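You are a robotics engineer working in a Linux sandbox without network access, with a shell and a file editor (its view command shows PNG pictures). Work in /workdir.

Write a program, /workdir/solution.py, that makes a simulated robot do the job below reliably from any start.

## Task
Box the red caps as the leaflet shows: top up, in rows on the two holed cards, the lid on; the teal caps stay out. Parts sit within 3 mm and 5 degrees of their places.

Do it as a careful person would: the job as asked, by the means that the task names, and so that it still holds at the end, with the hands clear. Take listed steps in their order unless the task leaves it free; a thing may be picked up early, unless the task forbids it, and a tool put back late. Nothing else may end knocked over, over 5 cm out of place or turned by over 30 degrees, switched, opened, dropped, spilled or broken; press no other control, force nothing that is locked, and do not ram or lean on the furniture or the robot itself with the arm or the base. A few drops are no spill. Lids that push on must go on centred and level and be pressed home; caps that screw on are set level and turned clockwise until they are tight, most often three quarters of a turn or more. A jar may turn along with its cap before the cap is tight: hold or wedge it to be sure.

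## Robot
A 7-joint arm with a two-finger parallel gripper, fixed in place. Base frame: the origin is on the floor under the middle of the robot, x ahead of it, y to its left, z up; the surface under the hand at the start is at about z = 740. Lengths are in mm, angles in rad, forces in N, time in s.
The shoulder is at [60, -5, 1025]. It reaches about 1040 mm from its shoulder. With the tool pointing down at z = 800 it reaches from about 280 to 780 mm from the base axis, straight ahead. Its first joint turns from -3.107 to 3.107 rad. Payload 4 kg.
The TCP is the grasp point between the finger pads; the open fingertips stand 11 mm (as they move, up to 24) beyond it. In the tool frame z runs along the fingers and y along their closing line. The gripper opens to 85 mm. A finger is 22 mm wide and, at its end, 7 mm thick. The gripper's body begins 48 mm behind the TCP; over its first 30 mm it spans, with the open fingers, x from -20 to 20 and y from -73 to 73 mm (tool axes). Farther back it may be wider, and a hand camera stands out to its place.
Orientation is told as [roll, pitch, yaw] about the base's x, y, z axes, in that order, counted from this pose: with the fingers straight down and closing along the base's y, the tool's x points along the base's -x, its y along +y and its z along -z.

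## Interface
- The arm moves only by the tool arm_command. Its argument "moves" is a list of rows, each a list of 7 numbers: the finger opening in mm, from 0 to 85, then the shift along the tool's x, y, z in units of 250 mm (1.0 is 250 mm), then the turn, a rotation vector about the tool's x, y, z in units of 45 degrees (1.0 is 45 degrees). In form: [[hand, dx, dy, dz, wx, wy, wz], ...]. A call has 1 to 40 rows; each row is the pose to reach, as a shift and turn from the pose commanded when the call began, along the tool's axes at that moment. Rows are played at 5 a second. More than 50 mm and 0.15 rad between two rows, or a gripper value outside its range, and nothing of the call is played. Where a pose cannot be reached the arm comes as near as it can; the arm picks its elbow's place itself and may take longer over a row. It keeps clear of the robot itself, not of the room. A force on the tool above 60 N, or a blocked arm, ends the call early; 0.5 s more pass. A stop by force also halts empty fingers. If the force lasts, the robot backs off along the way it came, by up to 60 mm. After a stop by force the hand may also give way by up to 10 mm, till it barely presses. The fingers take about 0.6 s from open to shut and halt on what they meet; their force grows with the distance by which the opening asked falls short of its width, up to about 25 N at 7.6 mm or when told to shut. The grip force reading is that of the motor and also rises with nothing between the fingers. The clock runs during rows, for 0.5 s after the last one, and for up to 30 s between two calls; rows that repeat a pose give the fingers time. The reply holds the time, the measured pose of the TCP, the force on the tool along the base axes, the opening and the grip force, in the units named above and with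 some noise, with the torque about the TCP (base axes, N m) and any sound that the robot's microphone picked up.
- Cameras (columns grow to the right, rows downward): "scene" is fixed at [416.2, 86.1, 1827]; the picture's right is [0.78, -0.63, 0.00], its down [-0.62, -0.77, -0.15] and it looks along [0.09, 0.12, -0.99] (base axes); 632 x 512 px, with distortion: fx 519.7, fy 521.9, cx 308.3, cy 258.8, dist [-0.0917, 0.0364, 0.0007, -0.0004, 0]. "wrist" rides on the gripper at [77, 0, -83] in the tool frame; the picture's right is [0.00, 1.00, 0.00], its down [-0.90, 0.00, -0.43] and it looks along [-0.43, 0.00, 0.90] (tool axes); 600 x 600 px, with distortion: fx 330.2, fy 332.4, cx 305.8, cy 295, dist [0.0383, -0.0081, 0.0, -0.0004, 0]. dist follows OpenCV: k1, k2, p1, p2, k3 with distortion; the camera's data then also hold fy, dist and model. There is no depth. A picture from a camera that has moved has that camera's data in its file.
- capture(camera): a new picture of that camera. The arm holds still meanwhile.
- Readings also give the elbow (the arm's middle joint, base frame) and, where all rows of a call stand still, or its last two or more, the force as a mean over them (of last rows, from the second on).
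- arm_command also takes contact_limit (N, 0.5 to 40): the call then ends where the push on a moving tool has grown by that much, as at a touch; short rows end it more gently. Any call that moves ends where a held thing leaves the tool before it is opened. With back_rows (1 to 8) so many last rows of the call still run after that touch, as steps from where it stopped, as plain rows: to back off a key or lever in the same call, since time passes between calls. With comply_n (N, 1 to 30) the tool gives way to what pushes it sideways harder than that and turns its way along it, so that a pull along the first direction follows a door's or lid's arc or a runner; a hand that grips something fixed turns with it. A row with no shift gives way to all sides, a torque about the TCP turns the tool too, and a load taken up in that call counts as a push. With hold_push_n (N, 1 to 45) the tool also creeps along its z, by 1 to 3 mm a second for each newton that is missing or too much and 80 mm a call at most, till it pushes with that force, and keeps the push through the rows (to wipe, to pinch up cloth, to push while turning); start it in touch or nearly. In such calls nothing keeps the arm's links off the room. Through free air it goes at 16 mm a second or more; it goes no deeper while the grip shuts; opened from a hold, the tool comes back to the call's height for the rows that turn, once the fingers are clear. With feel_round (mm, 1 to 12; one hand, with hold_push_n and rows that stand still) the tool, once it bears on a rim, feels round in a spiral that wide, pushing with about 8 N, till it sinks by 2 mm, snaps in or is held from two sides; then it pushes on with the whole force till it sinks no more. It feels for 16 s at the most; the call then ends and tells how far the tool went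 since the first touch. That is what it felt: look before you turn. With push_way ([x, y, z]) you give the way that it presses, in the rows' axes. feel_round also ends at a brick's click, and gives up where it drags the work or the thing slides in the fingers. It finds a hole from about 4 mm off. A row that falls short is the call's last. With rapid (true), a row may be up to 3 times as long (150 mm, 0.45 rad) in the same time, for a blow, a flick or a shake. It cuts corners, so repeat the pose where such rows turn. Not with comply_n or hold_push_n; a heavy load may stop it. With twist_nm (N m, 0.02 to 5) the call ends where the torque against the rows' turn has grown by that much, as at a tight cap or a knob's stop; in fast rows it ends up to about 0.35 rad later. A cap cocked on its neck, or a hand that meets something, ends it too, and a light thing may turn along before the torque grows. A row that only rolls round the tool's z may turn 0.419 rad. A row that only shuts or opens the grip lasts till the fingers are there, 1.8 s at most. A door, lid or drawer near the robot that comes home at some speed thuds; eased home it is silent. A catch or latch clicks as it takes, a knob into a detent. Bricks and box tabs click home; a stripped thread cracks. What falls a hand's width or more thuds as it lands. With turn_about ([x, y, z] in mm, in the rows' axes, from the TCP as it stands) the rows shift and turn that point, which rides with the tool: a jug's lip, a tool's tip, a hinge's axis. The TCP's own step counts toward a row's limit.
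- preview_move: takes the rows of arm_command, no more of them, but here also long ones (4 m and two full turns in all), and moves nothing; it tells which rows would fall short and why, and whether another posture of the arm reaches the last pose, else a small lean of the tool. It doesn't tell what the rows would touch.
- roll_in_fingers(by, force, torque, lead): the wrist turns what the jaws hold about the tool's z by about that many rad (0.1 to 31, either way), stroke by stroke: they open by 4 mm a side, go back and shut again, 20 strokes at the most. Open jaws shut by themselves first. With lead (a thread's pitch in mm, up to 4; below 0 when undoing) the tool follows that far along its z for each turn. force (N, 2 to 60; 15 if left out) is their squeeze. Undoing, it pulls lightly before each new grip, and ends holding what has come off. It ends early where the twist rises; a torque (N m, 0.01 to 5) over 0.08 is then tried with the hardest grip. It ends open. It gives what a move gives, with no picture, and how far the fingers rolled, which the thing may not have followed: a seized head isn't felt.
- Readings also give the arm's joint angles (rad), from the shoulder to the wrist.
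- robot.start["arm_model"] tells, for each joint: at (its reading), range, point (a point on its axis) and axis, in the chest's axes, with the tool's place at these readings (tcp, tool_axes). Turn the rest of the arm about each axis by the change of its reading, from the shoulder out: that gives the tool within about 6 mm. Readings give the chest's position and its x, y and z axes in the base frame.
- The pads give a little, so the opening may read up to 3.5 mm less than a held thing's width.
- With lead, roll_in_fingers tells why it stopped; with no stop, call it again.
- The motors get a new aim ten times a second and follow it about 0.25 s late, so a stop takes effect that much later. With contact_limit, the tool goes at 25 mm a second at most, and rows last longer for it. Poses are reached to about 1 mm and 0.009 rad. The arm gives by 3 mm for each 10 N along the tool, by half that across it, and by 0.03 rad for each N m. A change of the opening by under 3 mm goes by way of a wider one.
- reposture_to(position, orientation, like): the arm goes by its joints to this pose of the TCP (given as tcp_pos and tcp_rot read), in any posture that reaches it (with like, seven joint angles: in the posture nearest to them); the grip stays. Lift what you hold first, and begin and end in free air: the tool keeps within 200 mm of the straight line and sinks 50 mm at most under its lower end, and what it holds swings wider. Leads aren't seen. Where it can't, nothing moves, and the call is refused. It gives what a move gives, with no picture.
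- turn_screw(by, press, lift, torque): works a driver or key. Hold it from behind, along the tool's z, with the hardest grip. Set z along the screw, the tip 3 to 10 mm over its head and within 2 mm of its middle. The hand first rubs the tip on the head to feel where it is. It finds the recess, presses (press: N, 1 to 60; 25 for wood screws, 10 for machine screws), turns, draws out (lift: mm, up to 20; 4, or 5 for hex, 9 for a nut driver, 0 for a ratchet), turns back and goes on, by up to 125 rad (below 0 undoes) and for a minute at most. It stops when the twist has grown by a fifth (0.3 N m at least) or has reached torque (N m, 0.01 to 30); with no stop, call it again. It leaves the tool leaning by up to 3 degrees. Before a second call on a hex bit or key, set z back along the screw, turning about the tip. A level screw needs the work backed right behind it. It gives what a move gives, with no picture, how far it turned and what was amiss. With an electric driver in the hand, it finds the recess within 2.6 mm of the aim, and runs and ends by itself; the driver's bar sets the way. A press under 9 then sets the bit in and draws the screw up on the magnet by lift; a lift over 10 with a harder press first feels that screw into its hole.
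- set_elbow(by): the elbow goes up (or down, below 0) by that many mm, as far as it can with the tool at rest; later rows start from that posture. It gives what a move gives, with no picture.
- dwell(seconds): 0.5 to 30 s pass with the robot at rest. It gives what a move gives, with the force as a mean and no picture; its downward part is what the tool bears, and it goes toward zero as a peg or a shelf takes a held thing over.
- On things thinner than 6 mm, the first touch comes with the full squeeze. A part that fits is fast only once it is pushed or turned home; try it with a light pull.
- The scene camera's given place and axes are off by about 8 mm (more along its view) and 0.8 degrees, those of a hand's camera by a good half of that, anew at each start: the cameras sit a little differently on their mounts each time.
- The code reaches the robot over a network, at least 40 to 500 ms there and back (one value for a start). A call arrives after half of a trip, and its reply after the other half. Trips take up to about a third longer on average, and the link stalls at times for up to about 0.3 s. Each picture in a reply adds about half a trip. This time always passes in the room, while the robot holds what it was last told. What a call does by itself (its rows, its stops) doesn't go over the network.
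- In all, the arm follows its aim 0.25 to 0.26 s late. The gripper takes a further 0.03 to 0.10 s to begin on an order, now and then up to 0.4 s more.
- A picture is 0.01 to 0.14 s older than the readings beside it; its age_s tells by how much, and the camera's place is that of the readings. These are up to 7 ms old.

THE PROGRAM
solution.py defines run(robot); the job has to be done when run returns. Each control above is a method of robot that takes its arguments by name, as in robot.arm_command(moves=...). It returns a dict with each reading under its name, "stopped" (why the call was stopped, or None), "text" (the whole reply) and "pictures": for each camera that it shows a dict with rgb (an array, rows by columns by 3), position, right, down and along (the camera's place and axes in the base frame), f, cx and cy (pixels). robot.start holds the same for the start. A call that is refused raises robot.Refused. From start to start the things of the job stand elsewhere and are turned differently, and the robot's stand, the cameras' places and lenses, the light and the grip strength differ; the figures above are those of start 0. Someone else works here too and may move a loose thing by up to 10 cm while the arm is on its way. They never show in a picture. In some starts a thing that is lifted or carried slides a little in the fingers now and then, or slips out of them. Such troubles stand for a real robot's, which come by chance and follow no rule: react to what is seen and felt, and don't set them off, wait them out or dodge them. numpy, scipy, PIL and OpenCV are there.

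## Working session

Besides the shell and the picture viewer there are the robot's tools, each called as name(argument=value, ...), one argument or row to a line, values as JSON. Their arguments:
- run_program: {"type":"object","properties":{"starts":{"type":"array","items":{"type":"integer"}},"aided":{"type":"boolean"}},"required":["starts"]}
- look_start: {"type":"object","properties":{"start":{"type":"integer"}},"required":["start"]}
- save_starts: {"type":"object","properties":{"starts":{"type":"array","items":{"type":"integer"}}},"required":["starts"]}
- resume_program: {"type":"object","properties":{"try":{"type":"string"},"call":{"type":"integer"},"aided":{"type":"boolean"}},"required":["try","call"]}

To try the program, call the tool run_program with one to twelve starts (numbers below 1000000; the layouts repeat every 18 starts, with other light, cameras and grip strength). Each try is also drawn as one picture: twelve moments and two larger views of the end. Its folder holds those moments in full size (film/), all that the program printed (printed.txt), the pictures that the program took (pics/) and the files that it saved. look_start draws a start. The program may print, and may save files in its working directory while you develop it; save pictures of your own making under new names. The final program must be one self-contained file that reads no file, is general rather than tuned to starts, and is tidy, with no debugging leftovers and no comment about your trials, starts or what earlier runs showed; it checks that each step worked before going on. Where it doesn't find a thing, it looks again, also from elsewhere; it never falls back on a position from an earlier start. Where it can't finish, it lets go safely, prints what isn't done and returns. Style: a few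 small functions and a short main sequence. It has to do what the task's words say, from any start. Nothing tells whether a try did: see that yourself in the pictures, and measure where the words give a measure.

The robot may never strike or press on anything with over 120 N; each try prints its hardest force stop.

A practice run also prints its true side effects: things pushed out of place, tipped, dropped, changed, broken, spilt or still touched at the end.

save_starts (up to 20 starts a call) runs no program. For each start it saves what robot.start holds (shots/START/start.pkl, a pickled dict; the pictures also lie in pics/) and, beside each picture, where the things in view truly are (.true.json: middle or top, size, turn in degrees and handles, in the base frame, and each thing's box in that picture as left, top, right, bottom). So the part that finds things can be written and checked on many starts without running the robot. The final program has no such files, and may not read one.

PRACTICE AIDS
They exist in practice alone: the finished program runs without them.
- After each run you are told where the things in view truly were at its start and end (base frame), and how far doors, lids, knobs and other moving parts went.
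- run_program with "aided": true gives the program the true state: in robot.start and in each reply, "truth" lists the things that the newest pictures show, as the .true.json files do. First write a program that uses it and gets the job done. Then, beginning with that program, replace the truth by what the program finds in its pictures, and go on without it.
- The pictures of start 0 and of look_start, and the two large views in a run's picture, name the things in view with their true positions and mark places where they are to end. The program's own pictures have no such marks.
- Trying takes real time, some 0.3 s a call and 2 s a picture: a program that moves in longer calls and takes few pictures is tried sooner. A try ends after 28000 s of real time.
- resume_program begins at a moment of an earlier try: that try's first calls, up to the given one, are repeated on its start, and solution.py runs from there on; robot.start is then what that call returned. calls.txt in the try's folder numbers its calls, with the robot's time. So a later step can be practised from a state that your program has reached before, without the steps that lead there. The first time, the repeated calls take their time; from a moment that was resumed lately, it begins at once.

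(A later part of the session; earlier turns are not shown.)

```bash
cd /workdir; cat src/1_parts.py src/2_vision.py
```

```text
"""Boxes the red caps: card, two rows of caps, card, two rows of caps, lid.

Things are measured by fitting their edges in the hand camera's pictures.
Lengths are in mm, angles in rad, poses in the base frame.
"""
import copy
from collections import namedtuple
from contextlib import suppress
from functools import lru_cache

import cv2
import numpy as np
from scipy.spatial.transform import Rotation

UP = np.array([0.0, 0.0, 1.0])
DOWN_AXES = np.diag([-1.0, 1.0, -1.0])
RED, TEAL, BROWN, LIGHT = range(4)      # picture channels in which edges are sought

# The robot.
SHOULDER = np.array([60.0, 0.0, 1025.0])
WRIST_TO_TCP = 309.0
CAMERA_AT = np.array([77.0, 0.0, -83.3])
CAMERA_AXES = np.array([[0, 1, 0], [-0.903, 0, -0.4296], [-0.4296, 0, 0.903]]).T
WORKSPACE = np.array([[200.0, -700.0], [980.0, 900.0]])
NOMINAL_TABLE = 740.0
MOST_TROUBLES = 16

# The parts. Each has its origin in the middle of its underside and x along its length.
CAP_RADIUS, CAP_HEIGHT = 15.25, 21.0
CARD_FACE, HOLE_FLOOR, HOLE_RADIUS = 6.0, 2.4, 16.7
HOLE_XS, HOLE_Y = (-55.5, -20.5, 20.5, 55.5), 26.0
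WALL, FLOOR, RIM = 3.5, 4.3, 54.0
OPENING = (80.0, 61.0)
LID_FACE = 19.0
LID_HEIGHT = RIM + WALL - LID_FACE      # of its lower edge, once it is on
FIN_HEIGHT = 21.0
TRAY_FLOOR = 4.0


class Trouble(Exception):
    """A step did not work."""


class CartonGone(Trouble):
    """The carton is not where it was."""


# ---------------------------------------------------------------- geometry

def turn(vector):
    return Rotation.from_rotvec(vector).as_matrix()


def rotvec(matrix):
    return Rotation.from_matrix(matrix).as_rotvec()


def unit(v):
    return v / (np.linalg.norm(v, axis=-1, keepdims=True) + 1e-12)


def wrap(angle):
    return (angle + np.pi) % (2 * np.pi) - np.pi


def bearing(v):
    return np.arctan2(v[1], v[0])


def apart(a, b):
    """The distance of two points as seen from above."""
    return np.hypot(a[0] - b[0], a[1] - b[1])


class Pose(namedtuple("Pose", "p R")):
    def __matmul__(self, other):
        return Pose(self.p + self.R @ other.p, self.R @ other.R)

    def inverse(self):
        return Pose(-self.R.T @ self.p, self.R.T)

    def points(self, local):
        return self.p + np.asarray(local, float) @ self.R.T

    def shifted(self, by):
        return Pose(self.p + by, self.R)

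    def lifted_to(self, level):
        return self.shifted(max(level - self.p[2], 0) * UP)

    def tilt(self):
        return np.arccos(np.clip(self.R[2, 2], -1, 1))


def flat(p, yaw=0.0):
    return Pose(np.array(p, float), turn(yaw * UP))


def hand_axes(heading, lean=0.0):
    """Tool axes with the camera on the heading's side and the fingers leaning that way."""
    return turn((heading + np.pi) * UP) @ turn([0, lean, 0]) @ DOWN_AXES


def heading_of(R):
    return bearing(R[:, 1]) + np.pi / 2


def rectangle(a, b, z, x=0.0):
    return np.array([[x + a, -b, z], [x + a, b, z], [x - a, b, z], [x - a, -b, z]], float)


def circle(r, z, x=0.0, y=0.0, n=32):
    t = np.arange(n) * 2 * np.pi / n
    return np.c_[x + r * np.cos(t), y + r * np.sin(t), np.full(n, z)]


def block(a, b, height):
    return np.vstack([rectangle(a, b, 0), rectangle(a, b, height)])


def along_loop(loop, spacing):
    """Points spread evenly along a closed polygon, and its direction at each."""
    steps = np.roll(loop, -1, 0) - loop
    lengths = np.linalg.norm(steps, axis=1)
    ends = np.cumsum(lengths)
    s = np.arange(spacing / 2, ends[-1], spacing)
    i = np.searchsorted(ends, s)
    return loop[i] + steps[i] * (1 - (ends[i] - s) / lengths[i])[:, None], unit(steps[i])


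# A shape has a convex body, whose outline shows in one channel, and loops drawn on its
# top. Seen from above, a loop has its lighter side on the left.
Shape = namedtuple("Shape", "name body channel loops top")
HOLES = [(x, y) for y in (HOLE_Y, -HOLE_Y) for x in HOLE_XS]
CAP = Shape("cap", np.vstack([circle(15.35, 0), circle(15.2, 18.5), circle(14.7, 19.9),
                              circle(13.4, 20.7)]), RED, [], CAP_HEIGHT)
TEAL_CAP = CAP._replace(channel=TEAL)
CAP_TOP = CAP._replace(body=circle(14.8, 19.9))
CARD = Shape("card", block(78, 59, CARD_FACE), BROWN,
             [circle(HOLE_RADIUS, CARD_FACE, x, y)[::-1] for x, y in HOLES], CARD_FACE)
CARD_HOLES = CARD._replace(channel=None)
CARTON = Shape("carton", block(83.5, 64.5, RIM), BROWN, [rectangle(*OPENING, RIM)[::-1]], RIM)
LID = Shape("lid", block(88.4, 69.3, LID_FACE), BROWN,
            [rectangle(31, 11, LID_FACE, x) for x in (-46, 46)], LID_FACE)
TRAY = Shape("tray", block(89, 89, 12), BROWN, [rectangle(89, 89, 12)], 12.0)


class Thing:
    def __init__(self, shape, pose):
        self.shape, self.pose = shape, pose

    def body(self):
        return self.pose.points(self.shape.body)

    def middle(self):
        return self.pose.points([0, 0, self.shape.top / 2])

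    def set_axes(self, axes):
        """Turns the thing about its middle."""
        self.pose = Pose(self.middle() - axes[:, 2] * self.shape.top / 2, axes)

    def beyond(self, place):
        """How far a place lies outside the thing's ground plan."""
        return np.max(np.abs(self.pose.inverse().points(place)[:2]) - self.shape.body.max(0)[:2])


def card_height(layer):
    return FLOOR + layer * (HOLE_FLOOR + CAP_HEIGHT)


def fingertip(gap):
    """How far the fingertips stand beyond the TCP at this opening."""
    return np.sqrt(57.5 ** 2 - (gap / 2 - 5.7) ** 2) - 33.2


def hand_blocks(gap):
    """The gripper as convex blocks in the tool frame."""
    g, t = gap / 2, fingertip(gap)
    profiles = [(11, [(g, t), (g + 7.5, t), (g + 7.5, t - 38), (g, t - 38)]),
                (8, [(g + 7, t - 6), (g + 12, t - 10), (g + 15, t - 38), (g + 7, t - 38)]),
                (8, [(g + 15, t - 37), (g + 31, t - 46), (68, -70), (g + 15, -70)]),
                (19, [(g + 1, t - 44), (g + 13, t - 44), (24, -72), (6, -72)]),
                (20, [(0, -56), (30, -56), (40, -75), (0, -75)])]
    return [np.array([(x, side * y, z) for x in (-half, half) for y, z in profile], float)
            for half, profile in profiles for side in (-1, 1)]


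# ---------------------------------------------------------------- pictures

# How far a thing may be off when it is measured: three shifts and three turns.
LYING = (20, 20, 0.5, 1e-4, 1e-4, 0.2)
STANDING = (20, 20, 3, 1e-4, 1e-4, 1e-4)
LEVEL = (20, 20, 0.01, 1e-4, 1e-4, 1e-4)
FALLEN = (20, 20, 20, 0.3, 0.3, 0.3)


class View:
    """A picture of the hand camera. `mount` is the camera's error on its mount."""

    def __init__(self, picture, tcp, gap, mount):
        axes = np.array([picture["right"], picture["down"], picture["along"]]).T
        axes = Rotation.from_matrix(axes).as_matrix()
        self.given = Pose(tcp + axes @ CAMERA_AXES.T @ CAMERA_AT, axes)
        self.hand = Pose(tcp, Rotation.from_matrix(axes @ CAMERA_AXES.T).as_matrix())
        self.mount = mount
        self.focal = np.array([picture["f"], picture.get("fy", picture["f"])])
        self.centre = np.array([picture["cx"], picture["cy"]])
        self.dist = np.array(picture.get("dist", np.zeros(5)), float)
        self.rgb = picture["rgb"].astype(np.float32)
        r, g, b = cv2.split(self.rgb)
        redness = 120 * np.tanh((r - 2 * g + b) / 100)      # levels off, so highlights make no edge
        tealness = 120 * np.tanh((b + g - 2 * r) / 150)
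        self.channels = np.dstack([redness, tealness, r - b, (r + g + b) / 3])
        r, g, b = cv2.split(cv2.GaussianBlur(self.rgb, (0, 0), 0.8))
        self.patches = {RED: (r - g > 0.42 * (r + 10)) & (r - b > 0.38 * (r + 10)) & (g - b < 0.25 * r),
                        TEAL: (b - r > 0.45 * (b + 10)) & (g - r > 0.38 * (g + 10))}
        self.free = np.zeros(r.shape, bool)
        self.free[4:-4, 4:-4] = True
        self.free &= ~self.covered([self.hand.points(corners) for corners in hand_blocks(gap)], 9)

    @property
    def camera(self):
        return self.given @ Pose(self.mount[:3], turn(self.mount[3:]))

    def project(self, points):
        q = self.camera.inverse().points(points)
        x, y = np.moveaxis(np.clip(q[..., :2] / np.maximum(q[..., 2:], 1), -1.6, 1.6), -1, 0)
        k1, k2, p1, p2, k3 = self.dist
        rr = x * x + y * y
        k = 1 + rr * (k1 + rr * (k2 + rr * k3))
        bent = np.stack([x * k + 2 * p1 * x * y + p2 * (rr + 2 * x * x),
                         y * k + 2 * p2 * x * y + p1 * (rr + 2 * y * y)], -1)
        return bent * self.focal + self.centre

    def on_plane(self, pixel, z):
        lens = np.array([[self.focal[0], 0, self.centre[0]], [0, self.focal[1], self.centre[1]], [0, 0, 1]])
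        xy = cv2.undistortPoints(np.array([[pixel]], float), lens, self.dist).ravel()
        camera = self.camera
        ray = camera.R @ [xy[0], xy[1], 1]
        return camera.p + ray * (z - camera.p[2]) / min(ray[2], -1e-3)

    def covered(self, bodies, margin=0):
        """The pixels that these convex bodies cover."""
        mask = np.zeros(self.rgb.shape[:2], np.uint8)
        for corners in bodies:
            cv2.fillConvexPoly(mask, cv2.convexHull(np.round(self.project(corners)).astype(np.int32)), 1)
        return grown(mask, margin)

    def only(self, mask):
        """The same view, of which only these pixels count."""
        view = copy.copy(self)
        view.free = self.free & mask
        return view

    def without(self, things, margin):
        return self.only(~self.covered([thing.body() for thing in things], margin))

    def outline(self, corners):
        """Those corners of a convex body that make its outline."""
        q = self.camera.inverse().points(corners)
        xy = (q[:, :2] / np.maximum(q[:, 2:], 1)).astype(np.float32)
        return corners[cv2.convexHull(xy, clockwise=True, returnPoints=False).ravel()]


def grown(mask, margin):
    kernel = np.ones((2 * abs(margin) + 1,) * 2, np.uint8)
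    return (cv2.dilate if margin > 0 else cv2.erode)(mask.astype(np.uint8), kernel) > 0


def sample(image, pixels, mode=cv2.INTER_LINEAR):
    return cv2.remap(image, pixels[..., 0].astype(np.float32), pixels[..., 1].astype(np.float32), mode)


def within(mask, pixels):
    return sample(mask.view(np.uint8), np.reshape(pixels, (-1,) + pixels.shape[-2:]), cv2.INTER_NEAREST) > 0


Edges = namedtuple("Edges", "points slopes misses found on_loop")


def match_edges(view, thing, reach):
    """Seeks the thing's edges up to `reach` pixels from where its pose puts them."""
    parts = [(thing.pose.points(loop), LIGHT) for loop in thing.shape.loops]
    if thing.shape.channel is not None:
        parts.append((view.outline(thing.body()), thing.shape.channel))
    runs = [along_loop(loop, 4.0 if thing.shape.loops else 1.5) for loop, _ in parts]
    points, ways = (np.vstack(column) for column in zip(*runs))
    channel = np.concatenate([np.full(len(run[0]), c) for run, (_, c) in zip(runs, parts)])
    pixels = view.project(points)
    seen = within(view.free, pixels)[0]
    points, ways, channel, pixels = points[seen], ways[seen], channel[seen], pixels[seen]
    if not len(points):
        return Edges(points, points, np.zeros(0), np.zeros(0, bool), np.zeros(0, bool))
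    jacobian = (view.project(points[:, None] + 0.1 * np.eye(3)) - pixels[:, None]) / 0.1
    tangent = unit(np.einsum("nk,nkj->nj", ways, jacobian))
    normal = np.c_[-tangent[:, 1], tangent[:, 0]]
    steps = np.arange(-reach - 1.5, reach + 1.6, 0.5)
    lines = pixels[:, None] + normal[:, None] * steps[:, None]
    rows = np.arange(len(points))
    profile = sum(sample(view.channels, lines + k * tangent[:, None], cv2.INTER_CUBIC)
                  for k in (-1, 0, 1))[rows, :, channel] / 3
    fall, steps = profile[:, :-4] - profile[:, 4:], steps[2:-2]
    best = (fall * (1 - 0.4 * (steps / (reach + 1)) ** 2))[:, 1:-1].argmax(1) + 1
    a, b, c = (fall[rows, best + k] for k in (-1, 0, 1))
    peak = np.clip(0.25 * (a - c) / np.minimum(a - 2 * b + c, -1e-6), -1, 1)
    found = (b > np.where(channel < BROWN, 15, 6)) & (np.abs(peak) < 0.6)
    return Edges(points, np.einsum("nkj,nj->nk", jacobian, normal), steps[best] + peak, found, channel == LIGHT)


def fit(things, views, slack, reaches, axes=np.eye(3), calibrate=False):
    """Moves the things, and with `calibrate` the camera's mount, till their edges match."""
    size = 6 * len(things) + 6
    basis = np.kron(np.eye(2), axes)
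    prior = np.r_[np.tile(slack, len(things)), np.repeat([5, 0.01] if calibrate else [1e-6, 1e-8], 3)] ** -2.0
    moved = np.zeros(size)
    for reach in reaches:
        terms = []
        for i, thing in enumerate(things):
            for view in views:
                e = match_edges(view, thing, reach)
                points, slopes, camera = e.points[e.found], e.slopes[e.found], view.camera
                rows = np.hstack([np.c_[slopes, np.cross(points - thing.middle(), slopes)] @ basis,
                                  -slopes @ camera.R, -np.cross(points - camera.p, slopes) @ camera.R])
                terms.append((np.r_[6 * i:6 * i + 6, size - 6:size], rows, e.misses[e.found]))
        step = np.zeros(size)
        for scale in np.geomspace(reach, max(reach / 5, 0.4), 6):
            lhs, rhs = np.diag(prior), -prior * moved
            for index, rows, misses in terms:
                weighted = rows.T / (1 + ((rows @ step[index] - misses) / scale) ** 2) ** 2
                lhs[np.ix_(index, index)] += weighted @ rows
                rhs[index] += weighted @ misses
            step = np.linalg.solve(lhs, rhs)
        moved += step
        for i, thing in enumerate(things):
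            change = basis @ step[6 * i:6 * i + 6]
            thing.pose = thing.pose.shifted(change[:3])
            thing.set_axes(turn(change[3:]) @ thing.pose.R)
        if calibrate:
            views[0].mount += step[-6:]


def agreement(thing, views):
    """The share of the thing's edges in view that lie where its pose puts them."""
    edges = [match_edges(view, thing, 2) for view in views]
    good = np.concatenate([e.found & (np.abs(e.misses) < 1.0) for e in edges])
    on_loop = np.concatenate([e.on_loop for e in edges])
    if len(good) < 12 or (thing.shape.loops and on_loop.sum() < 10):
        return 0.0
    return min(good.mean(), good[on_loop].mean()) if thing.shape.loops else good.mean()


def best_fit(shape, guesses, views, slack, reaches, axes=np.eye(3), enough=0.9):
    """Fits the shape from one guess after another. The best agreement, and that thing."""
    best = (0.0, None)
    for guess in guesses:
        thing = Thing(shape, guess)
        fit([thing], views, slack, reaches, axes)
        best = max(best, (agreement(thing, views), thing), key=lambda item: item[0])
        if best[0] > enough:
            break
    return best


def refit(thing, views, slack=LYING, reaches=(12, 6, 3, 2), least=0.6):
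    """Measures a thing anew near its last pose. False, and no change, if it is not there."""
    score, found = best_fit(thing.shape, [thing.pose], views, slack, reaches)
    if score > least:
        thing.pose = found.pose
    return score > least


def cap_pixels(view, channel, z):
    """The middles of the patches of a colour that, at height z, are as wide as a cap."""
    solid = view.patches[channel].astype(np.uint8)
    contours, _ = cv2.findContours(solid, cv2.RETR_CCOMP, cv2.CHAIN_APPROX_SIMPLE)
    cv2.drawContours(solid, [c for c in contours if cv2.contourArea(c) < 400], -1, 1, -1)
    depth = cv2.GaussianBlur(cv2.distanceTransform(solid & view.free, cv2.DIST_L2, 5), (0, 0), 1.5)
    peaks = np.argwhere((depth >= cv2.dilate(depth, np.ones((7, 7)))) & (depth > 3))
    kept = []
    for row, column in sorted(peaks, key=lambda rc: -depth[rc[0], rc[1]]):
        spot = view.on_plane((column, row), z)
        radius = (depth[row, column] + 1) * view.camera.inverse().points(spot)[2] / view.focal[0]
        inside = np.all(spot[:2] > WORKSPACE[0]) and np.all(spot[:2] < WORKSPACE[1])
        if inside and 8 < radius < 24 and all(apart(spot, other) > 22 for other, _ in kept):
            kept.append((spot, np.array([column, row])))
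    return [pixel for _, pixel in kept]


def standing_caps(views, table):
    """A first guess at the red caps, which needs no exact camera."""
    caps = []
    for view in views:
        for pixel in cap_pixels(view, RED, table + 11):
            spot = view.on_plane(pixel, table + 11)
            if all(apart(spot, cap.pose.p) > 22 for cap in caps):
                caps.append(Thing(CAP, flat(spot - 10 * UP)))
    return caps


def cap_at(shape, view, pixel, views, table):
    """The cap that shows at a pixel, standing, upside down or on its side, and its agreement."""
    def guesses(attitudes, heights):
        return [Pose(view.on_plane(pixel, table + z) - R[:, 2] * CAP_HEIGHT / 2, R) for z in heights for R in attitudes]

    best = best_fit(shape, guesses([np.eye(3)], [12]), views, STANDING, (6, 4, 2))
    if best[0] < 0.8:
        attitudes = [np.eye(3)] + [turn(k * np.pi / 4 * UP) @ turn([0, np.pi / 2, 0]) for k in range(4)]
        fallen = best_fit(shape, guesses(attitudes, [14, 29, 44, 62]), views, FALLEN, (8, 5, 3, 2))
        if fallen[0] > best[0] + 0.08 and table + 6 < fallen[1].middle()[2] < table + 80:
            return fallen
    return best


def find_caps(shape, views, table):
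    """All caps of a colour that the views show."""
    caps = []
    for view in views:
        for pixel in cap_pixels(view, shape.channel, table + 11):
            if not view.covered([cap.body() for cap in caps], 2)[pixel[1], pixel[0]]:
                score, cap = cap_at(shape, view, pixel, views, table)
                if score > 0.5 and all(np.linalg.norm(cap.middle() - c.middle()) > 16 for c in caps):
                    caps.append(cap)
    return caps


def hollow(cap, view):
    """Whether the upper end of a standing cap is the open one, which is dark inside."""
    end = cap.pose @ flat([0, 0, CAP_HEIGHT * (cap.pose.R[2, 2] > 0)])
    red = sample(view.rgb, view.project(end.points([circle(r, 0) for r in (5, 8, 11, 14)])))[..., 0]
    return np.percentile(red[:3], 25) < 0.57 * np.percentile(red, 90)


def edge_map(views, z, area, cell):
    """The direction of the brown and the light edges, as seen from above on the plane z."""
    x, y = np.meshgrid(*(np.arange(lo, hi, cell) for lo, hi in area.T))
    field, count = np.zeros(x.shape + (2, 2), np.float32), np.zeros(x.shape, np.float32)
    for view in views:
        pixels = view.project(np.dstack([x, y, np.full(x.shape, z)]))
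        image = cv2.GaussianBlur(sample(view.channels, pixels)[..., BROWN:], (0, 0), 0.7)
        seen = grown(within(view.free, pixels), -2)
        slope = np.stack(np.gradient(image, axis=(1, 0)), -1)
        field += seen[..., None, None] * slope / (np.linalg.norm(slope, axis=-1, keepdims=True) + 4)
        count += seen
    return field.reshape(x.shape + (4,)) / np.maximum(count, 1)[..., None]


def top_edges(shape, spacing):
    """Points on the edges of a shape's top, each with its weighted way to the lighter side,
    and the first of its two channels in an edge map."""
    for first, loops in ((0, [shape.body[-4:]]), (2, shape.loops)):
        points, ways = (np.vstack(column) for column in zip(*(along_loop(loop, spacing) for loop in loops)))
        yield points, np.cross(UP, ways) / len(points), first


def search(shape, views, z, cell=2.5, half=52):
    """All things of a shape that the views show lying flat at height z, the surest first."""
    field = np.pad(edge_map(views, z + shape.top, WORKSPACE, cell), ((half, half), (half, half), (0, 0)))
    yaws, scores = np.radians(np.arange(0, 180, 3)), []
    for yaw in yaws:
        pattern = np.zeros((2 * half + 1, 2 * half + 1, 4), np.float32)
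        for points, normals, k in top_edges(shape, cell):
            column, row = (np.round(points @ turn(yaw * UP)[:2].T / cell).astype(int) + half).T
            pattern[row, column, k:k + 2] = normals @ turn(yaw * UP)[:2].T
        scores.append(cv2.matchTemplate(field, pattern, cv2.TM_CCORR))
    best, best_yaw = np.max(scores, 0), yaws[np.argmax(scores, 0)]
    found, kept = [], []
    for _ in range(8):
        row, column = np.unravel_index(best.argmax(), best.shape)
        cv2.circle(best, (int(column), int(row)), int(40 / cell), -1, -1)
        guess = flat([*(WORKSPACE[0] + cell * np.array([column, row])), z], best_yaw[row, column])
        found.append(best_fit(shape, [guess], views, LYING, (5, 3, 2)))
    for score, thing in sorted(found, key=lambda item: -item[0]):
        if score > 0.55 and all(apart(thing.pose.p, other.pose.p) > 80 for other in kept):
            kept.append(thing)
    return kept


def search_fallen(shape, views, table, place, cell=2.5, layer=5.0):
    """A card or the lid near a place, however it leans, and its agreement.

    Many random poses climb toward the edges that the views show at each height.
    """
    origin = np.r_[place[:2] - 280, table]
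    area = np.array([origin[:2], origin[:2] + 560])
    volume = np.array([cv2.GaussianBlur(edge_map(views, table + z, area, cell), (0, 0), 0.8)
                       for z in np.arange(0, 140, layer)])
    limit = np.array(volume.shape[2::-1]) - 1

    def poses(guesses):
        """A guess is x, y, the height of the lowest corner, two tilts and the yaw."""
        R = (Rotation.from_rotvec(guesses[:, 3:] * [1, 1, 0]) * Rotation.from_rotvec(guesses[:, 5:] * UP)).as_matrix()
        return guesses[:, :3] - (R[:, 2] @ shape.body.T).min(1)[:, None] * UP, R

    def scores(guesses):
        p, R = poses(guesses)
        total = 0
        for points, normals, k in top_edges(shape, 12.0):
            cells = ((p - origin)[:, :, None] + R @ points.T) / np.array([cell, cell, layer])[:, None]
            x, y, z = np.clip(np.round(cells).astype(int), 0, limit[:, None]).transpose(1, 0, 2)
            total += np.einsum("npk,nkp->n", volume[z, y, x, k:k + 2], R[:, :2] @ normals.T)
        return total

    rng = np.random.default_rng(0)
    batches = [np.c_[rng.uniform(place[:2] - 170, place[:2] + 170, (20000, 2)), table + 56 * rng.random(20000) ** 3,
                     rng.normal(0, 0.35, (20000, 2)), rng.uniform(0, np.pi, 20000)] for _ in range(15)]
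    guesses = np.vstack([batch[np.argsort(-scores(batch))[:60]] for batch in batches])
    for spread in np.geomspace(1, 0.15, 24):
        tries = guesses + spread * rng.normal(size=(16,) + guesses.shape) * [7, 7, 7, 0.14, 0.14, 0.1]
        tries[0] = guesses
        guesses = tries[scores(tries.reshape(-1, 6)).reshape(16, -1).argmax(0), np.arange(len(guesses))]
    best = guesses[np.argsort(-scores(guesses))[:25]]
    return best_fit(shape, [Pose(*pair) for pair in zip(*poses(best))], views, FALLEN, (5, 3, 2, 2))
```

```bash
cd /workdir; cat src/3_arm.py src/4_bench.py
```

```text
# ---------------------------------------------------------------- the arm

class Arm:
    """Moves the tool to poses in the base frame and keeps the newest readings."""

    def __init__(self, robot):
        self.robot = robot
        self.mount = np.zeros(6)
        self.gap = 85.0
        self.read(robot.start)
        self.aim = self.pose

    def read(self, reply):
        axes = Rotation.from_euler("xyz", reply["tcp_rot"]).as_matrix() @ DOWN_AXES
        self.pose = Pose(np.array(reply["tcp_pos"], float), axes)
        self.width = reply["finger_gap"]
        self.joints = reply["joint angles"]

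    def play(self, poses, **options):
        """Runs through the poses. False if something ended that early."""
        for first in range(0, len(poses), 22):
            part = poses[first:first + 22]
            steps = [self.aim.inverse() @ pose for pose in part]
            rows = [[self.gap, *(s.p / 250).tolist(), *(rotvec(s.R) * 4 / np.pi).tolist()] for s in steps]
            reply = self.robot.arm_command(moves=rows, **options)
            self.read(reply)
            self.aim = part[-1]
            miss = self.aim.inverse() @ self.pose
            if reply["stopped"] or np.linalg.norm(miss.p) > 8 or np.linalg.norm(rotvec(miss.R)) > 0.03:
                self.aim = self.pose
                return False
        return True

    def move(self, *goals, step=45.0, rest=2, **options):
        """Goes straight from goal to goal, turning the way that the last joint allows."""
        poses, start = [], self.aim
        for goal in goals:
            poses += between(start, goal, step) + [goal] * rest
            start = goal
        return self.play(poses, **options)

    def travel(self, goal, level, step):
        """Goes up to the level, across, and down to the goal."""
        corners = [end.lifted_to(level) for end in (self.aim, goal) if end.p[2] < level - 1]
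        return self.move(*corners, goal, step=step)

    def settle(self, goal, within):
        """Makes up for the joints' friction till the measured pose is over the goal."""
        for _ in range(7):
            shift, twist = goal.p - self.pose.p, rotvec(goal.R @ self.pose.R.T)
            if np.hypot(*shift[:2]) < within and abs(shift[2]) < 1 and np.linalg.norm(twist) < within / 90:
                break
            if not self.move(Pose(self.aim.p + 0.8 * shift, turn(0.7 * twist) @ self.aim.R), contact_limit=4):
                break

    def feel(self, by, force=4, step=5.0):
        """Shifts the tool till it touches something. True if it went all the way."""
        return self.move(self.aim.shifted(by), step=step, rest=1, contact_limit=force)

    def grip(self, gap):
        self.gap = float(gap)
        self.play([self.aim] * 3)

    def wound(self):
        """Whether the shoulder or the wrist has drifted toward the end of its range."""
        q = self.joints
        return abs(wrap(q[0] - bearing(self.pose.p - SHOULDER))) > 1.5 or abs(q[4]) > 1.8

    def unwind(self, goal):
        """Goes by the joints to the goal, with the elbow up and the wrist in mid range."""
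        way = bearing(goal.p - SHOULDER)
        like = [way, 0.3, 0, 1.5, 0, 1.1, wrap(heading_of(goal.R) - way)]
        angles = Rotation.from_matrix(goal.R @ DOWN_AXES).as_euler("xyz")
        self.read(self.robot.reposture_to(position=goal.p.tolist(), orientation=angles.tolist(),
                                          like=[float(q) for q in like]))
        self.aim = self.pose

    def look(self):
        self.play([self.aim])
        picture = self.robot.capture(camera="wrist")["pictures"]["wrist"]
        return View(picture, self.pose.p, self.width, self.mount)


def between(start, goal, step):
    """Poses from start to goal. The camera never swings through the robot's side."""
    a, b = (bearing(pose.p - SHOULDER) + wrap(heading_of(pose.R) - bearing(pose.p - SHOULDER))
            for pose in (start, goal))
    base = turn(-a * UP) @ start.R
    tip = rotvec(turn(-b * UP) @ goal.R @ base.T)
    n = int(max(np.linalg.norm(goal.p - start.p) / step, np.hypot(b - a, np.linalg.norm(tip)) / 0.11)) + 1
    return [Pose(start.p + t * (goal.p - start.p), turn((a + t * (b - a)) * UP) @ turn(t * tip) @ base)
            for t in np.arange(1, n + 1) / n]


def wrist_of(hand):
    return hand.p - WRIST_TO_TCP * hand.R[:, 2]


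def reachable(hand, limit=720.0):
    """Whether the arm reaches this pose and the same pose a hand's width higher."""
    spans = [np.linalg.norm(wrist_of(hand) + z * UP - SHOULDER) for z in (0, 90)]
    return 250 < min(spans) and max(spans) < limit and abs(wrap(heading_of(hand.R) - bearing(hand.p - SHOULDER))) < 2.3


def camera_pose(place, heading, lean, distance=0.0, row=0.0):
    """The tool pose with the camera this far from a place, which shows `row` below the picture's middle."""
    axes = hand_axes(heading, lean)
    sight = CAMERA_AXES @ unit(np.array([0, row, 1]))
    return Pose(np.array(place, float) - axes @ (CAMERA_AT + distance * sight), axes)


def facing(heading, place):
    """Of a heading and its opposite, the one that points away from the robot at this place."""
    return heading if np.cos(heading - bearing(place - SHOULDER)) > 0 else heading + np.pi


# ---------------------------------------------------------------- grasps

CAP_GAP, FIN_GAP = 39.0, 24.0
LEANS = np.radians([-25, 62])       # as far as the hand can lean just above the table
CRAMPED = 100.0                     # the cost of a grasp that has no room
Grasp = namedtuple("Grasp", "cost hand gap")


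@lru_cache(maxsize=None)
def hand_points(gap):
    """Points all over the gripper and its camera."""
    blocks = hand_blocks(gap) + [block(24, 24, 30) + CAMERA_AT - 22 * UP, block(42, 42, 110) - 195 * UP]
    t = np.linspace(0, 1, 7)[:, None, None, None]
    return np.unique(np.vstack([(b * t + b[:, None] * (1 - t)).reshape(-1, 3) for b in blocks]).round(), axis=0)


def distance_to(thing, points):
    """The least distance from the points to a thing that they come down on from above."""
    x, y, z = thing.pose.inverse().points(points).T
    if thing.shape.name == "cap":
        return np.maximum(np.hypot(x, y) - CAP_RADIUS, np.abs(z - CAP_HEIGHT / 2) - CAP_HEIGHT / 2).min()
    a, b, top = thing.shape.body.max(0)
    side = np.maximum(np.abs(x) - a, np.abs(y) - b)
    if thing.shape is CARTON or thing.shape is TRAY:
        return np.maximum(np.maximum(side, -side - (WALL if thing.shape is CARTON else 8)), z - top).min()
    fin = np.maximum(np.maximum(np.abs(x) - 2, np.abs(y) - 26), z - top - FIN_HEIGHT)
    return np.minimum(np.maximum(side, z - top), fin).min()


def room_for(hand, points, others):
    """How near the hand comes to other things, counted up to 5 mm."""
    points = hand.points(points)
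    return min([5.0] + [distance_to(t, points) for t in others if apart(t.pose.p, hand.p) < 300])


def upright_lean(axis):
    """The hand's lean that stands a held cap upright, given the cap's axis in the tool frame."""
    return np.arctan2(axis[0], -axis[2]) if abs(axis[1]) < 0.3 else 0.0


def cap_grasp(cap, axes):
    """The pads take the round side near the end that is, or is to come, uppermost, and the ends at their tops."""
    axis = cap.pose.R[:, 2]
    offset = 4 * UP if abs(axis @ axes[:, 1]) > 0.3 else 6 * axis if axis[2] > -0.7 else -6 * axis
    return Pose(cap.middle() + offset - axes[:, 2] * (fingertip(2 * CAP_RADIUS) - 4.5), axes)


def cap_grasps(cap, liked):
    """The grasps on a cap, each with a cost for the handling that it takes, cheapest first."""
    axis, grasps = cap.pose.R[:, 2], []
    for heading in (liked if abs(axis[2]) > 0.95 else bearing(axis)) + np.radians(np.arange(0, 360, 15)):
        across = abs(axis @ hand_axes(heading)[:, 1])
        width = round(2 * CAP_RADIUS * np.sqrt(1.001 - across ** 2) + CAP_HEIGHT * across)
        for lean in np.radians([-25, -12, 0, *range(10, 56, 4)]):
            axes = hand_axes(heading, lean)
            needed = upright_lean(axis @ axes)
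            cost = 3 * abs(lean) + 0.2 * abs(wrap(heading - liked)) + 10 * min(across, 1 - across)
            cost += 4 * (abs(needed) > 0.05) + 3 * abs(needed) + 10 * abs(needed - np.clip(needed, *LEANS))
            cost += 45 * (across > 0.3)     # only the round side lets the hand stand the cap up
            hand = cap_grasp(cap, axes)
            grasps += [Grasp(cost, hand, width + 8.0), Grasp(cost + 3, hand, width + 4.5)]
    return sorted(grasps, key=lambda grasp: grasp.cost)


def fin_grasp(thing):
    """The grasp on the fin of a card or the lid that leans no more than the reach needs."""
    outward = np.pi / 2 * np.sign(thing.pose.R[:2, 1] @ (thing.pose.p - SHOULDER)[:2])
    for limit in (715, 728):
        for lean in np.radians(np.arange(0, 50, 2)):
            for heading in (outward, -outward):
                axes = hand_axes(heading, lean)
                tip = (thing.shape.top + 3) * UP + np.sin(lean) * (turn(heading * UP) @ [10, 0, 11])
                hand = thing.pose @ Pose(tip - axes[:, 2] * fingertip(WALL), axes)
                if reachable(hand, limit):
                    return hand
    raise Trouble(f"the {thing.shape.name} is out of reach")


# ---------------------------------------------------------------- knowing where things are

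class Bench:
    """The arm and what is known of the things on the table."""

    def __init__(self, robot):
        self.arm = Arm(robot)
        self.table = NOMINAL_TABLE
        self.middle = 80.0                  # the y that the work lies around
        self.carton = self.lid = None
        self.cards, self.caps = [], []      # those not yet in their places
        self.trays, self.teal_caps = [], []
        self.layers = 0                     # how many cards are in
        self.card, self.filled = None, []   # the upper one's pose in the carton, and its holes with caps
        self.held = self.grip = self.source = None      # a thing, its pose in the hand, and where it lay
        self.troubles = 0

    def boxed_caps(self):
        return [Thing(CAP, self.carton.pose @ self.card @ flat([*hole, HOLE_FLOOR])) for hole in self.filled]

    def things(self, but=None):
        boxed = [Thing(CARD, self.carton.pose @ self.card), *self.boxed_caps()] if self.layers else []
        things = [self.carton, self.lid, *self.cards, *self.caps, *self.trays, *self.teal_caps, *boxed]
        return [thing for thing in things if thing and thing is not but]

    def allows(self, hand):
        """Whether the arm reaches a pose with its wrist still over the work."""
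        return reachable(hand) and abs(wrist_of(hand)[1] - self.middle) < 500

    def check_grip(self):
        if self.held:
            self.held.pose = self.arm.pose @ self.grip
            if self.arm.width < (15 if self.held.shape is CAP else 0.8):
                name, self.held = self.held.shape.name, None
                raise Trouble(f"a {name} slipped out of the fingers")

    def travel(self, goal):
        """Goes to a pose at a level where the hand and its load pass over everything.

        An arm that runs into the ends of its joints is given a new posture on the way.
        """
        arm = self.arm
        points = np.vstack([hand_points(arm.gap), self.grip.points(self.held.shape.body) if self.held else np.zeros(3)])
        top = max([self.table + RIM] + [thing.body()[:, 2].max() for thing in self.things(but=self.held)])
        level = top + FIN_HEIGHT + 8 - min((points @ end.R[2]).min() for end in (arm.aim, goal))
        centre = np.array([520, self.middle, level + 100])
        for detour in (None, goal, Pose(centre, hand_axes(bearing(centre - SHOULDER))), goal):
            if detour:
                arm.move(arm.aim.lifted_to(level + 70))
                self.check_grip()
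                with suppress(arm.robot.Refused):
                    arm.unwind(detour.lifted_to(level + 70))
            arrived = arm.travel(goal, level, 35 if self.held else 45)
            self.check_grip()
            if arrived and (detour or not arm.wound()):
                return
        raise Trouble("the arm did not get where it had to go")

    def look_from(self, hand):
        self.travel(hand)
        view = self.arm.look()
        self.check_grip()
        return view


def views_of(bench, place, distance, row, sides):
    """Pictures of a place from several sides, each given as a turn and a lean, or as near to that as the arm gets."""
    views = []
    for side, lean in sides:
        hands = (camera_pose(place, bearing(place - SHOULDER) + side * (1 - t), lean + t * (0.9 - lean), distance, row)
                 for t in np.linspace(0, 1, 19))
        hand = next(filter(bench.allows, hands), None)
        if hand:
            views.append(bench.look_from(hand))
    return views


def overviews(bench, count):
    """Pictures from above that together cover the table, from other sides at each count."""
    bench.arm.grip(85)
    side = (0.8, -0.3, 0.3, -0.8)[count % 4]
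    places = [(440, -290, 1), (720, -290, -1), (720, 0, 1), (440, 0, -1), (440, 290, 1), (720, 290, -1)]
    return [view for x, y, sign in places
            for view in views_of(bench, np.r_[x, bench.middle + y, bench.table], 450, -0.3, [(sign * side, 0.1)])]


def rim_of(carton):
    return carton.pose.points([0, 0, RIM])


def opening(bench, view):
    """The pixels that show the inside of the carton."""
    return view.covered([bench.carton.pose.points(rectangle(*OPENING, RIM))], -4)


def measure(bench, thing, views, slack=LYING, reaches=(12, 6, 3, 2), least=0.68):
    """Measures the carton, the lid or a card by those of its edges that nothing hides. False if it is not there."""
    views = [view.only(~grown(view.patches[RED], 4)).without([bench.held] if bench.held else [], 8) for view in views]
    seen = Thing(thing.shape, thing.pose)
    if thing.shape is CARD and apart(thing.pose.p, bench.carton.pose.p) < 15:
        seen.shape = CARD_HOLES
        views = [view.only(opening(bench, view)) for view in views]
    there = refit(seen, views, slack, reaches, least)
    thing.pose = seen.pose
    return there


def relocate_carton(bench, views):
    carton = bench.carton
    if measure(bench, carton, views):
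        return True
    for found in search(CARTON, [view.without([bench.held] if bench.held else [], 8) for view in views], bench.table):
        carton.pose = found.pose @ flat([0, 0, 0], np.pi * (found.pose.R[:, 0] @ carton.pose.R[:, 0] < 0))
        return True
    return False


def relocate(bench, thing, views):
    """Finds the lid or a loose card again: where it was, elsewhere on the table, in the carton, or leaning."""
    views = [view.without([card for card in bench.cards if card is not thing], 3) for view in views]

    def guesses():
        yield thing.pose
        yield from (found.pose for found in search(thing.shape, views, bench.table))
        yield bench.carton.pose @ flat([0, 0, card_height(bench.layers) if thing.shape is CARD else LID_HEIGHT])
        for place in (thing.pose, bench.source or thing.pose):
            score, fallen = search_fallen(thing.shape, views, bench.table, place.p)
            if score > 0.4:
                yield fallen.pose

    for guess in guesses():
        seen = Thing(thing.shape, guess)
        if measure(bench, seen, views) or measure(bench, seen, views, FALLEN, least=0.6):
            thing.pose = seen.pose
            return


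def take_stock(bench, views):
    """Lists the trays, the teal caps and the red caps that are not yet boxed."""
    parts = [bench.carton, bench.lid, *bench.cards]
    bench.trays = [tray for tray in search(TRAY, views, bench.table)
                   if all(tray.beyond(part.pose.p) > 0 or part.pose.p[2] > bench.table + 2.5 for part in parts)]
    bench.teal_caps = find_caps(TEAL_CAP, views, bench.table)
    bench.caps = find_caps(CAP, [view.without(bench.boxed_caps(), 3) for view in views], bench.table)


def survey(bench):
    """Finds all the things, and with them the table's height and the camera's place on the hand."""
    arm = bench.arm
    arm.unwind(camera_pose([610, bench.middle, bench.table + 500], 0.15, 0.3))
    views = [arm.look()]
    caps = standing_caps(views, bench.table)
    if caps:
        bench.middle = np.mean(np.percentile([cap.pose.p[1] for cap in caps], [10, 90]))
    for count in range(3):
        views = views[:1] + overviews(bench, count)
        caps = standing_caps(views, bench.table)
        fit(caps, views, STANDING, (10, 8, 5, 3, 2), calibrate=True)
        cartons, cards, lids = (search(shape, views, bench.table) for shape in (CARTON, CARD, LID))
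        if cartons and lids and len(cards) >= 2:
            break
    else:
        raise Trouble("the carton, the two cards and the lid were not all found")
    bench.carton, bench.cards, bench.lid = cartons[0], cards[:2], lids[0]
    bench.middle = bench.carton.pose.p[1]
    if bench.carton.pose.R[:, 1] @ (bench.carton.pose.p - SHOULDER) < 0:
        bench.carton.pose = bench.carton.pose @ flat([0, 0, 0], np.pi)
    views += views_of(bench, rim_of(bench.carton), 190, -0.2, ((1.4, 0.0), (1.4, 0.6), (-1.4, 0.0)))
    parts = [bench.carton, bench.lid, *bench.cards]
    fit(parts + caps, views, (20, 20, 3, 1e-4, 1e-4, 0.2), (5, 3, 2, 2), calibrate=True)
    bench.table = np.median([part.pose.p[2] for part in parts])
    take_stock(bench, views)


def look_again(bench):
    """Finds everything anew after a step that did not work."""
    far = overviews(bench, bench.troubles)
    relocate_carton(bench, far)
    near = views_of(bench, rim_of(bench.carton), 240, 0.0, ((1.4, 0.2), (0.0, 0.0), (-1.4, 0.2)))
    relocate_carton(bench, near)
    for thing in [*bench.cards, bench.lid]:
        relocate(bench, thing, far + near)
    take_stock(bench, far + near)


def examine(bench, cap, count):
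    """Looks at a cap from three sides, other ones at each count, to learn how it lies."""
    bench.arm.grip(85)
    known = [other for other in bench.caps if other is not cap] + bench.boxed_caps()
    sides = [(side + 0.5 * ((count + 1) % 3 - 1), 0.12 * (count % 2)) for side in (1.4, 0, -1.4)]
    views = [view.without(known, 3) for view in views_of(bench, cap.middle(), 210, 0.0, sides)]
    if bench.carton.beyond(cap.middle()) < 0:
        views = [view.only(opening(bench, view) | ~view.covered([bench.carton.body()], 2)) for view in views]
    found = [other for other in find_caps(CAP, views, bench.table) if apart(other.middle(), cap.middle()) < 40]
    if not found:
        raise Trouble("a cap is not where it was")
    axis, cap.pose = cap.pose.R[:, 2], found[0].pose
    if abs(cap.pose.R[2, 2]) > 0.5:
        axis = -UP if np.mean([hollow(cap, view) for view in views]) > 0.5 else UP
    if cap.pose.R[:, 2] @ axis < 0:
        cap.set_axes(cap.pose.R @ turn([np.pi, 0, 0]))
        refit(cap, views, FALLEN, (5, 3, 2))
```

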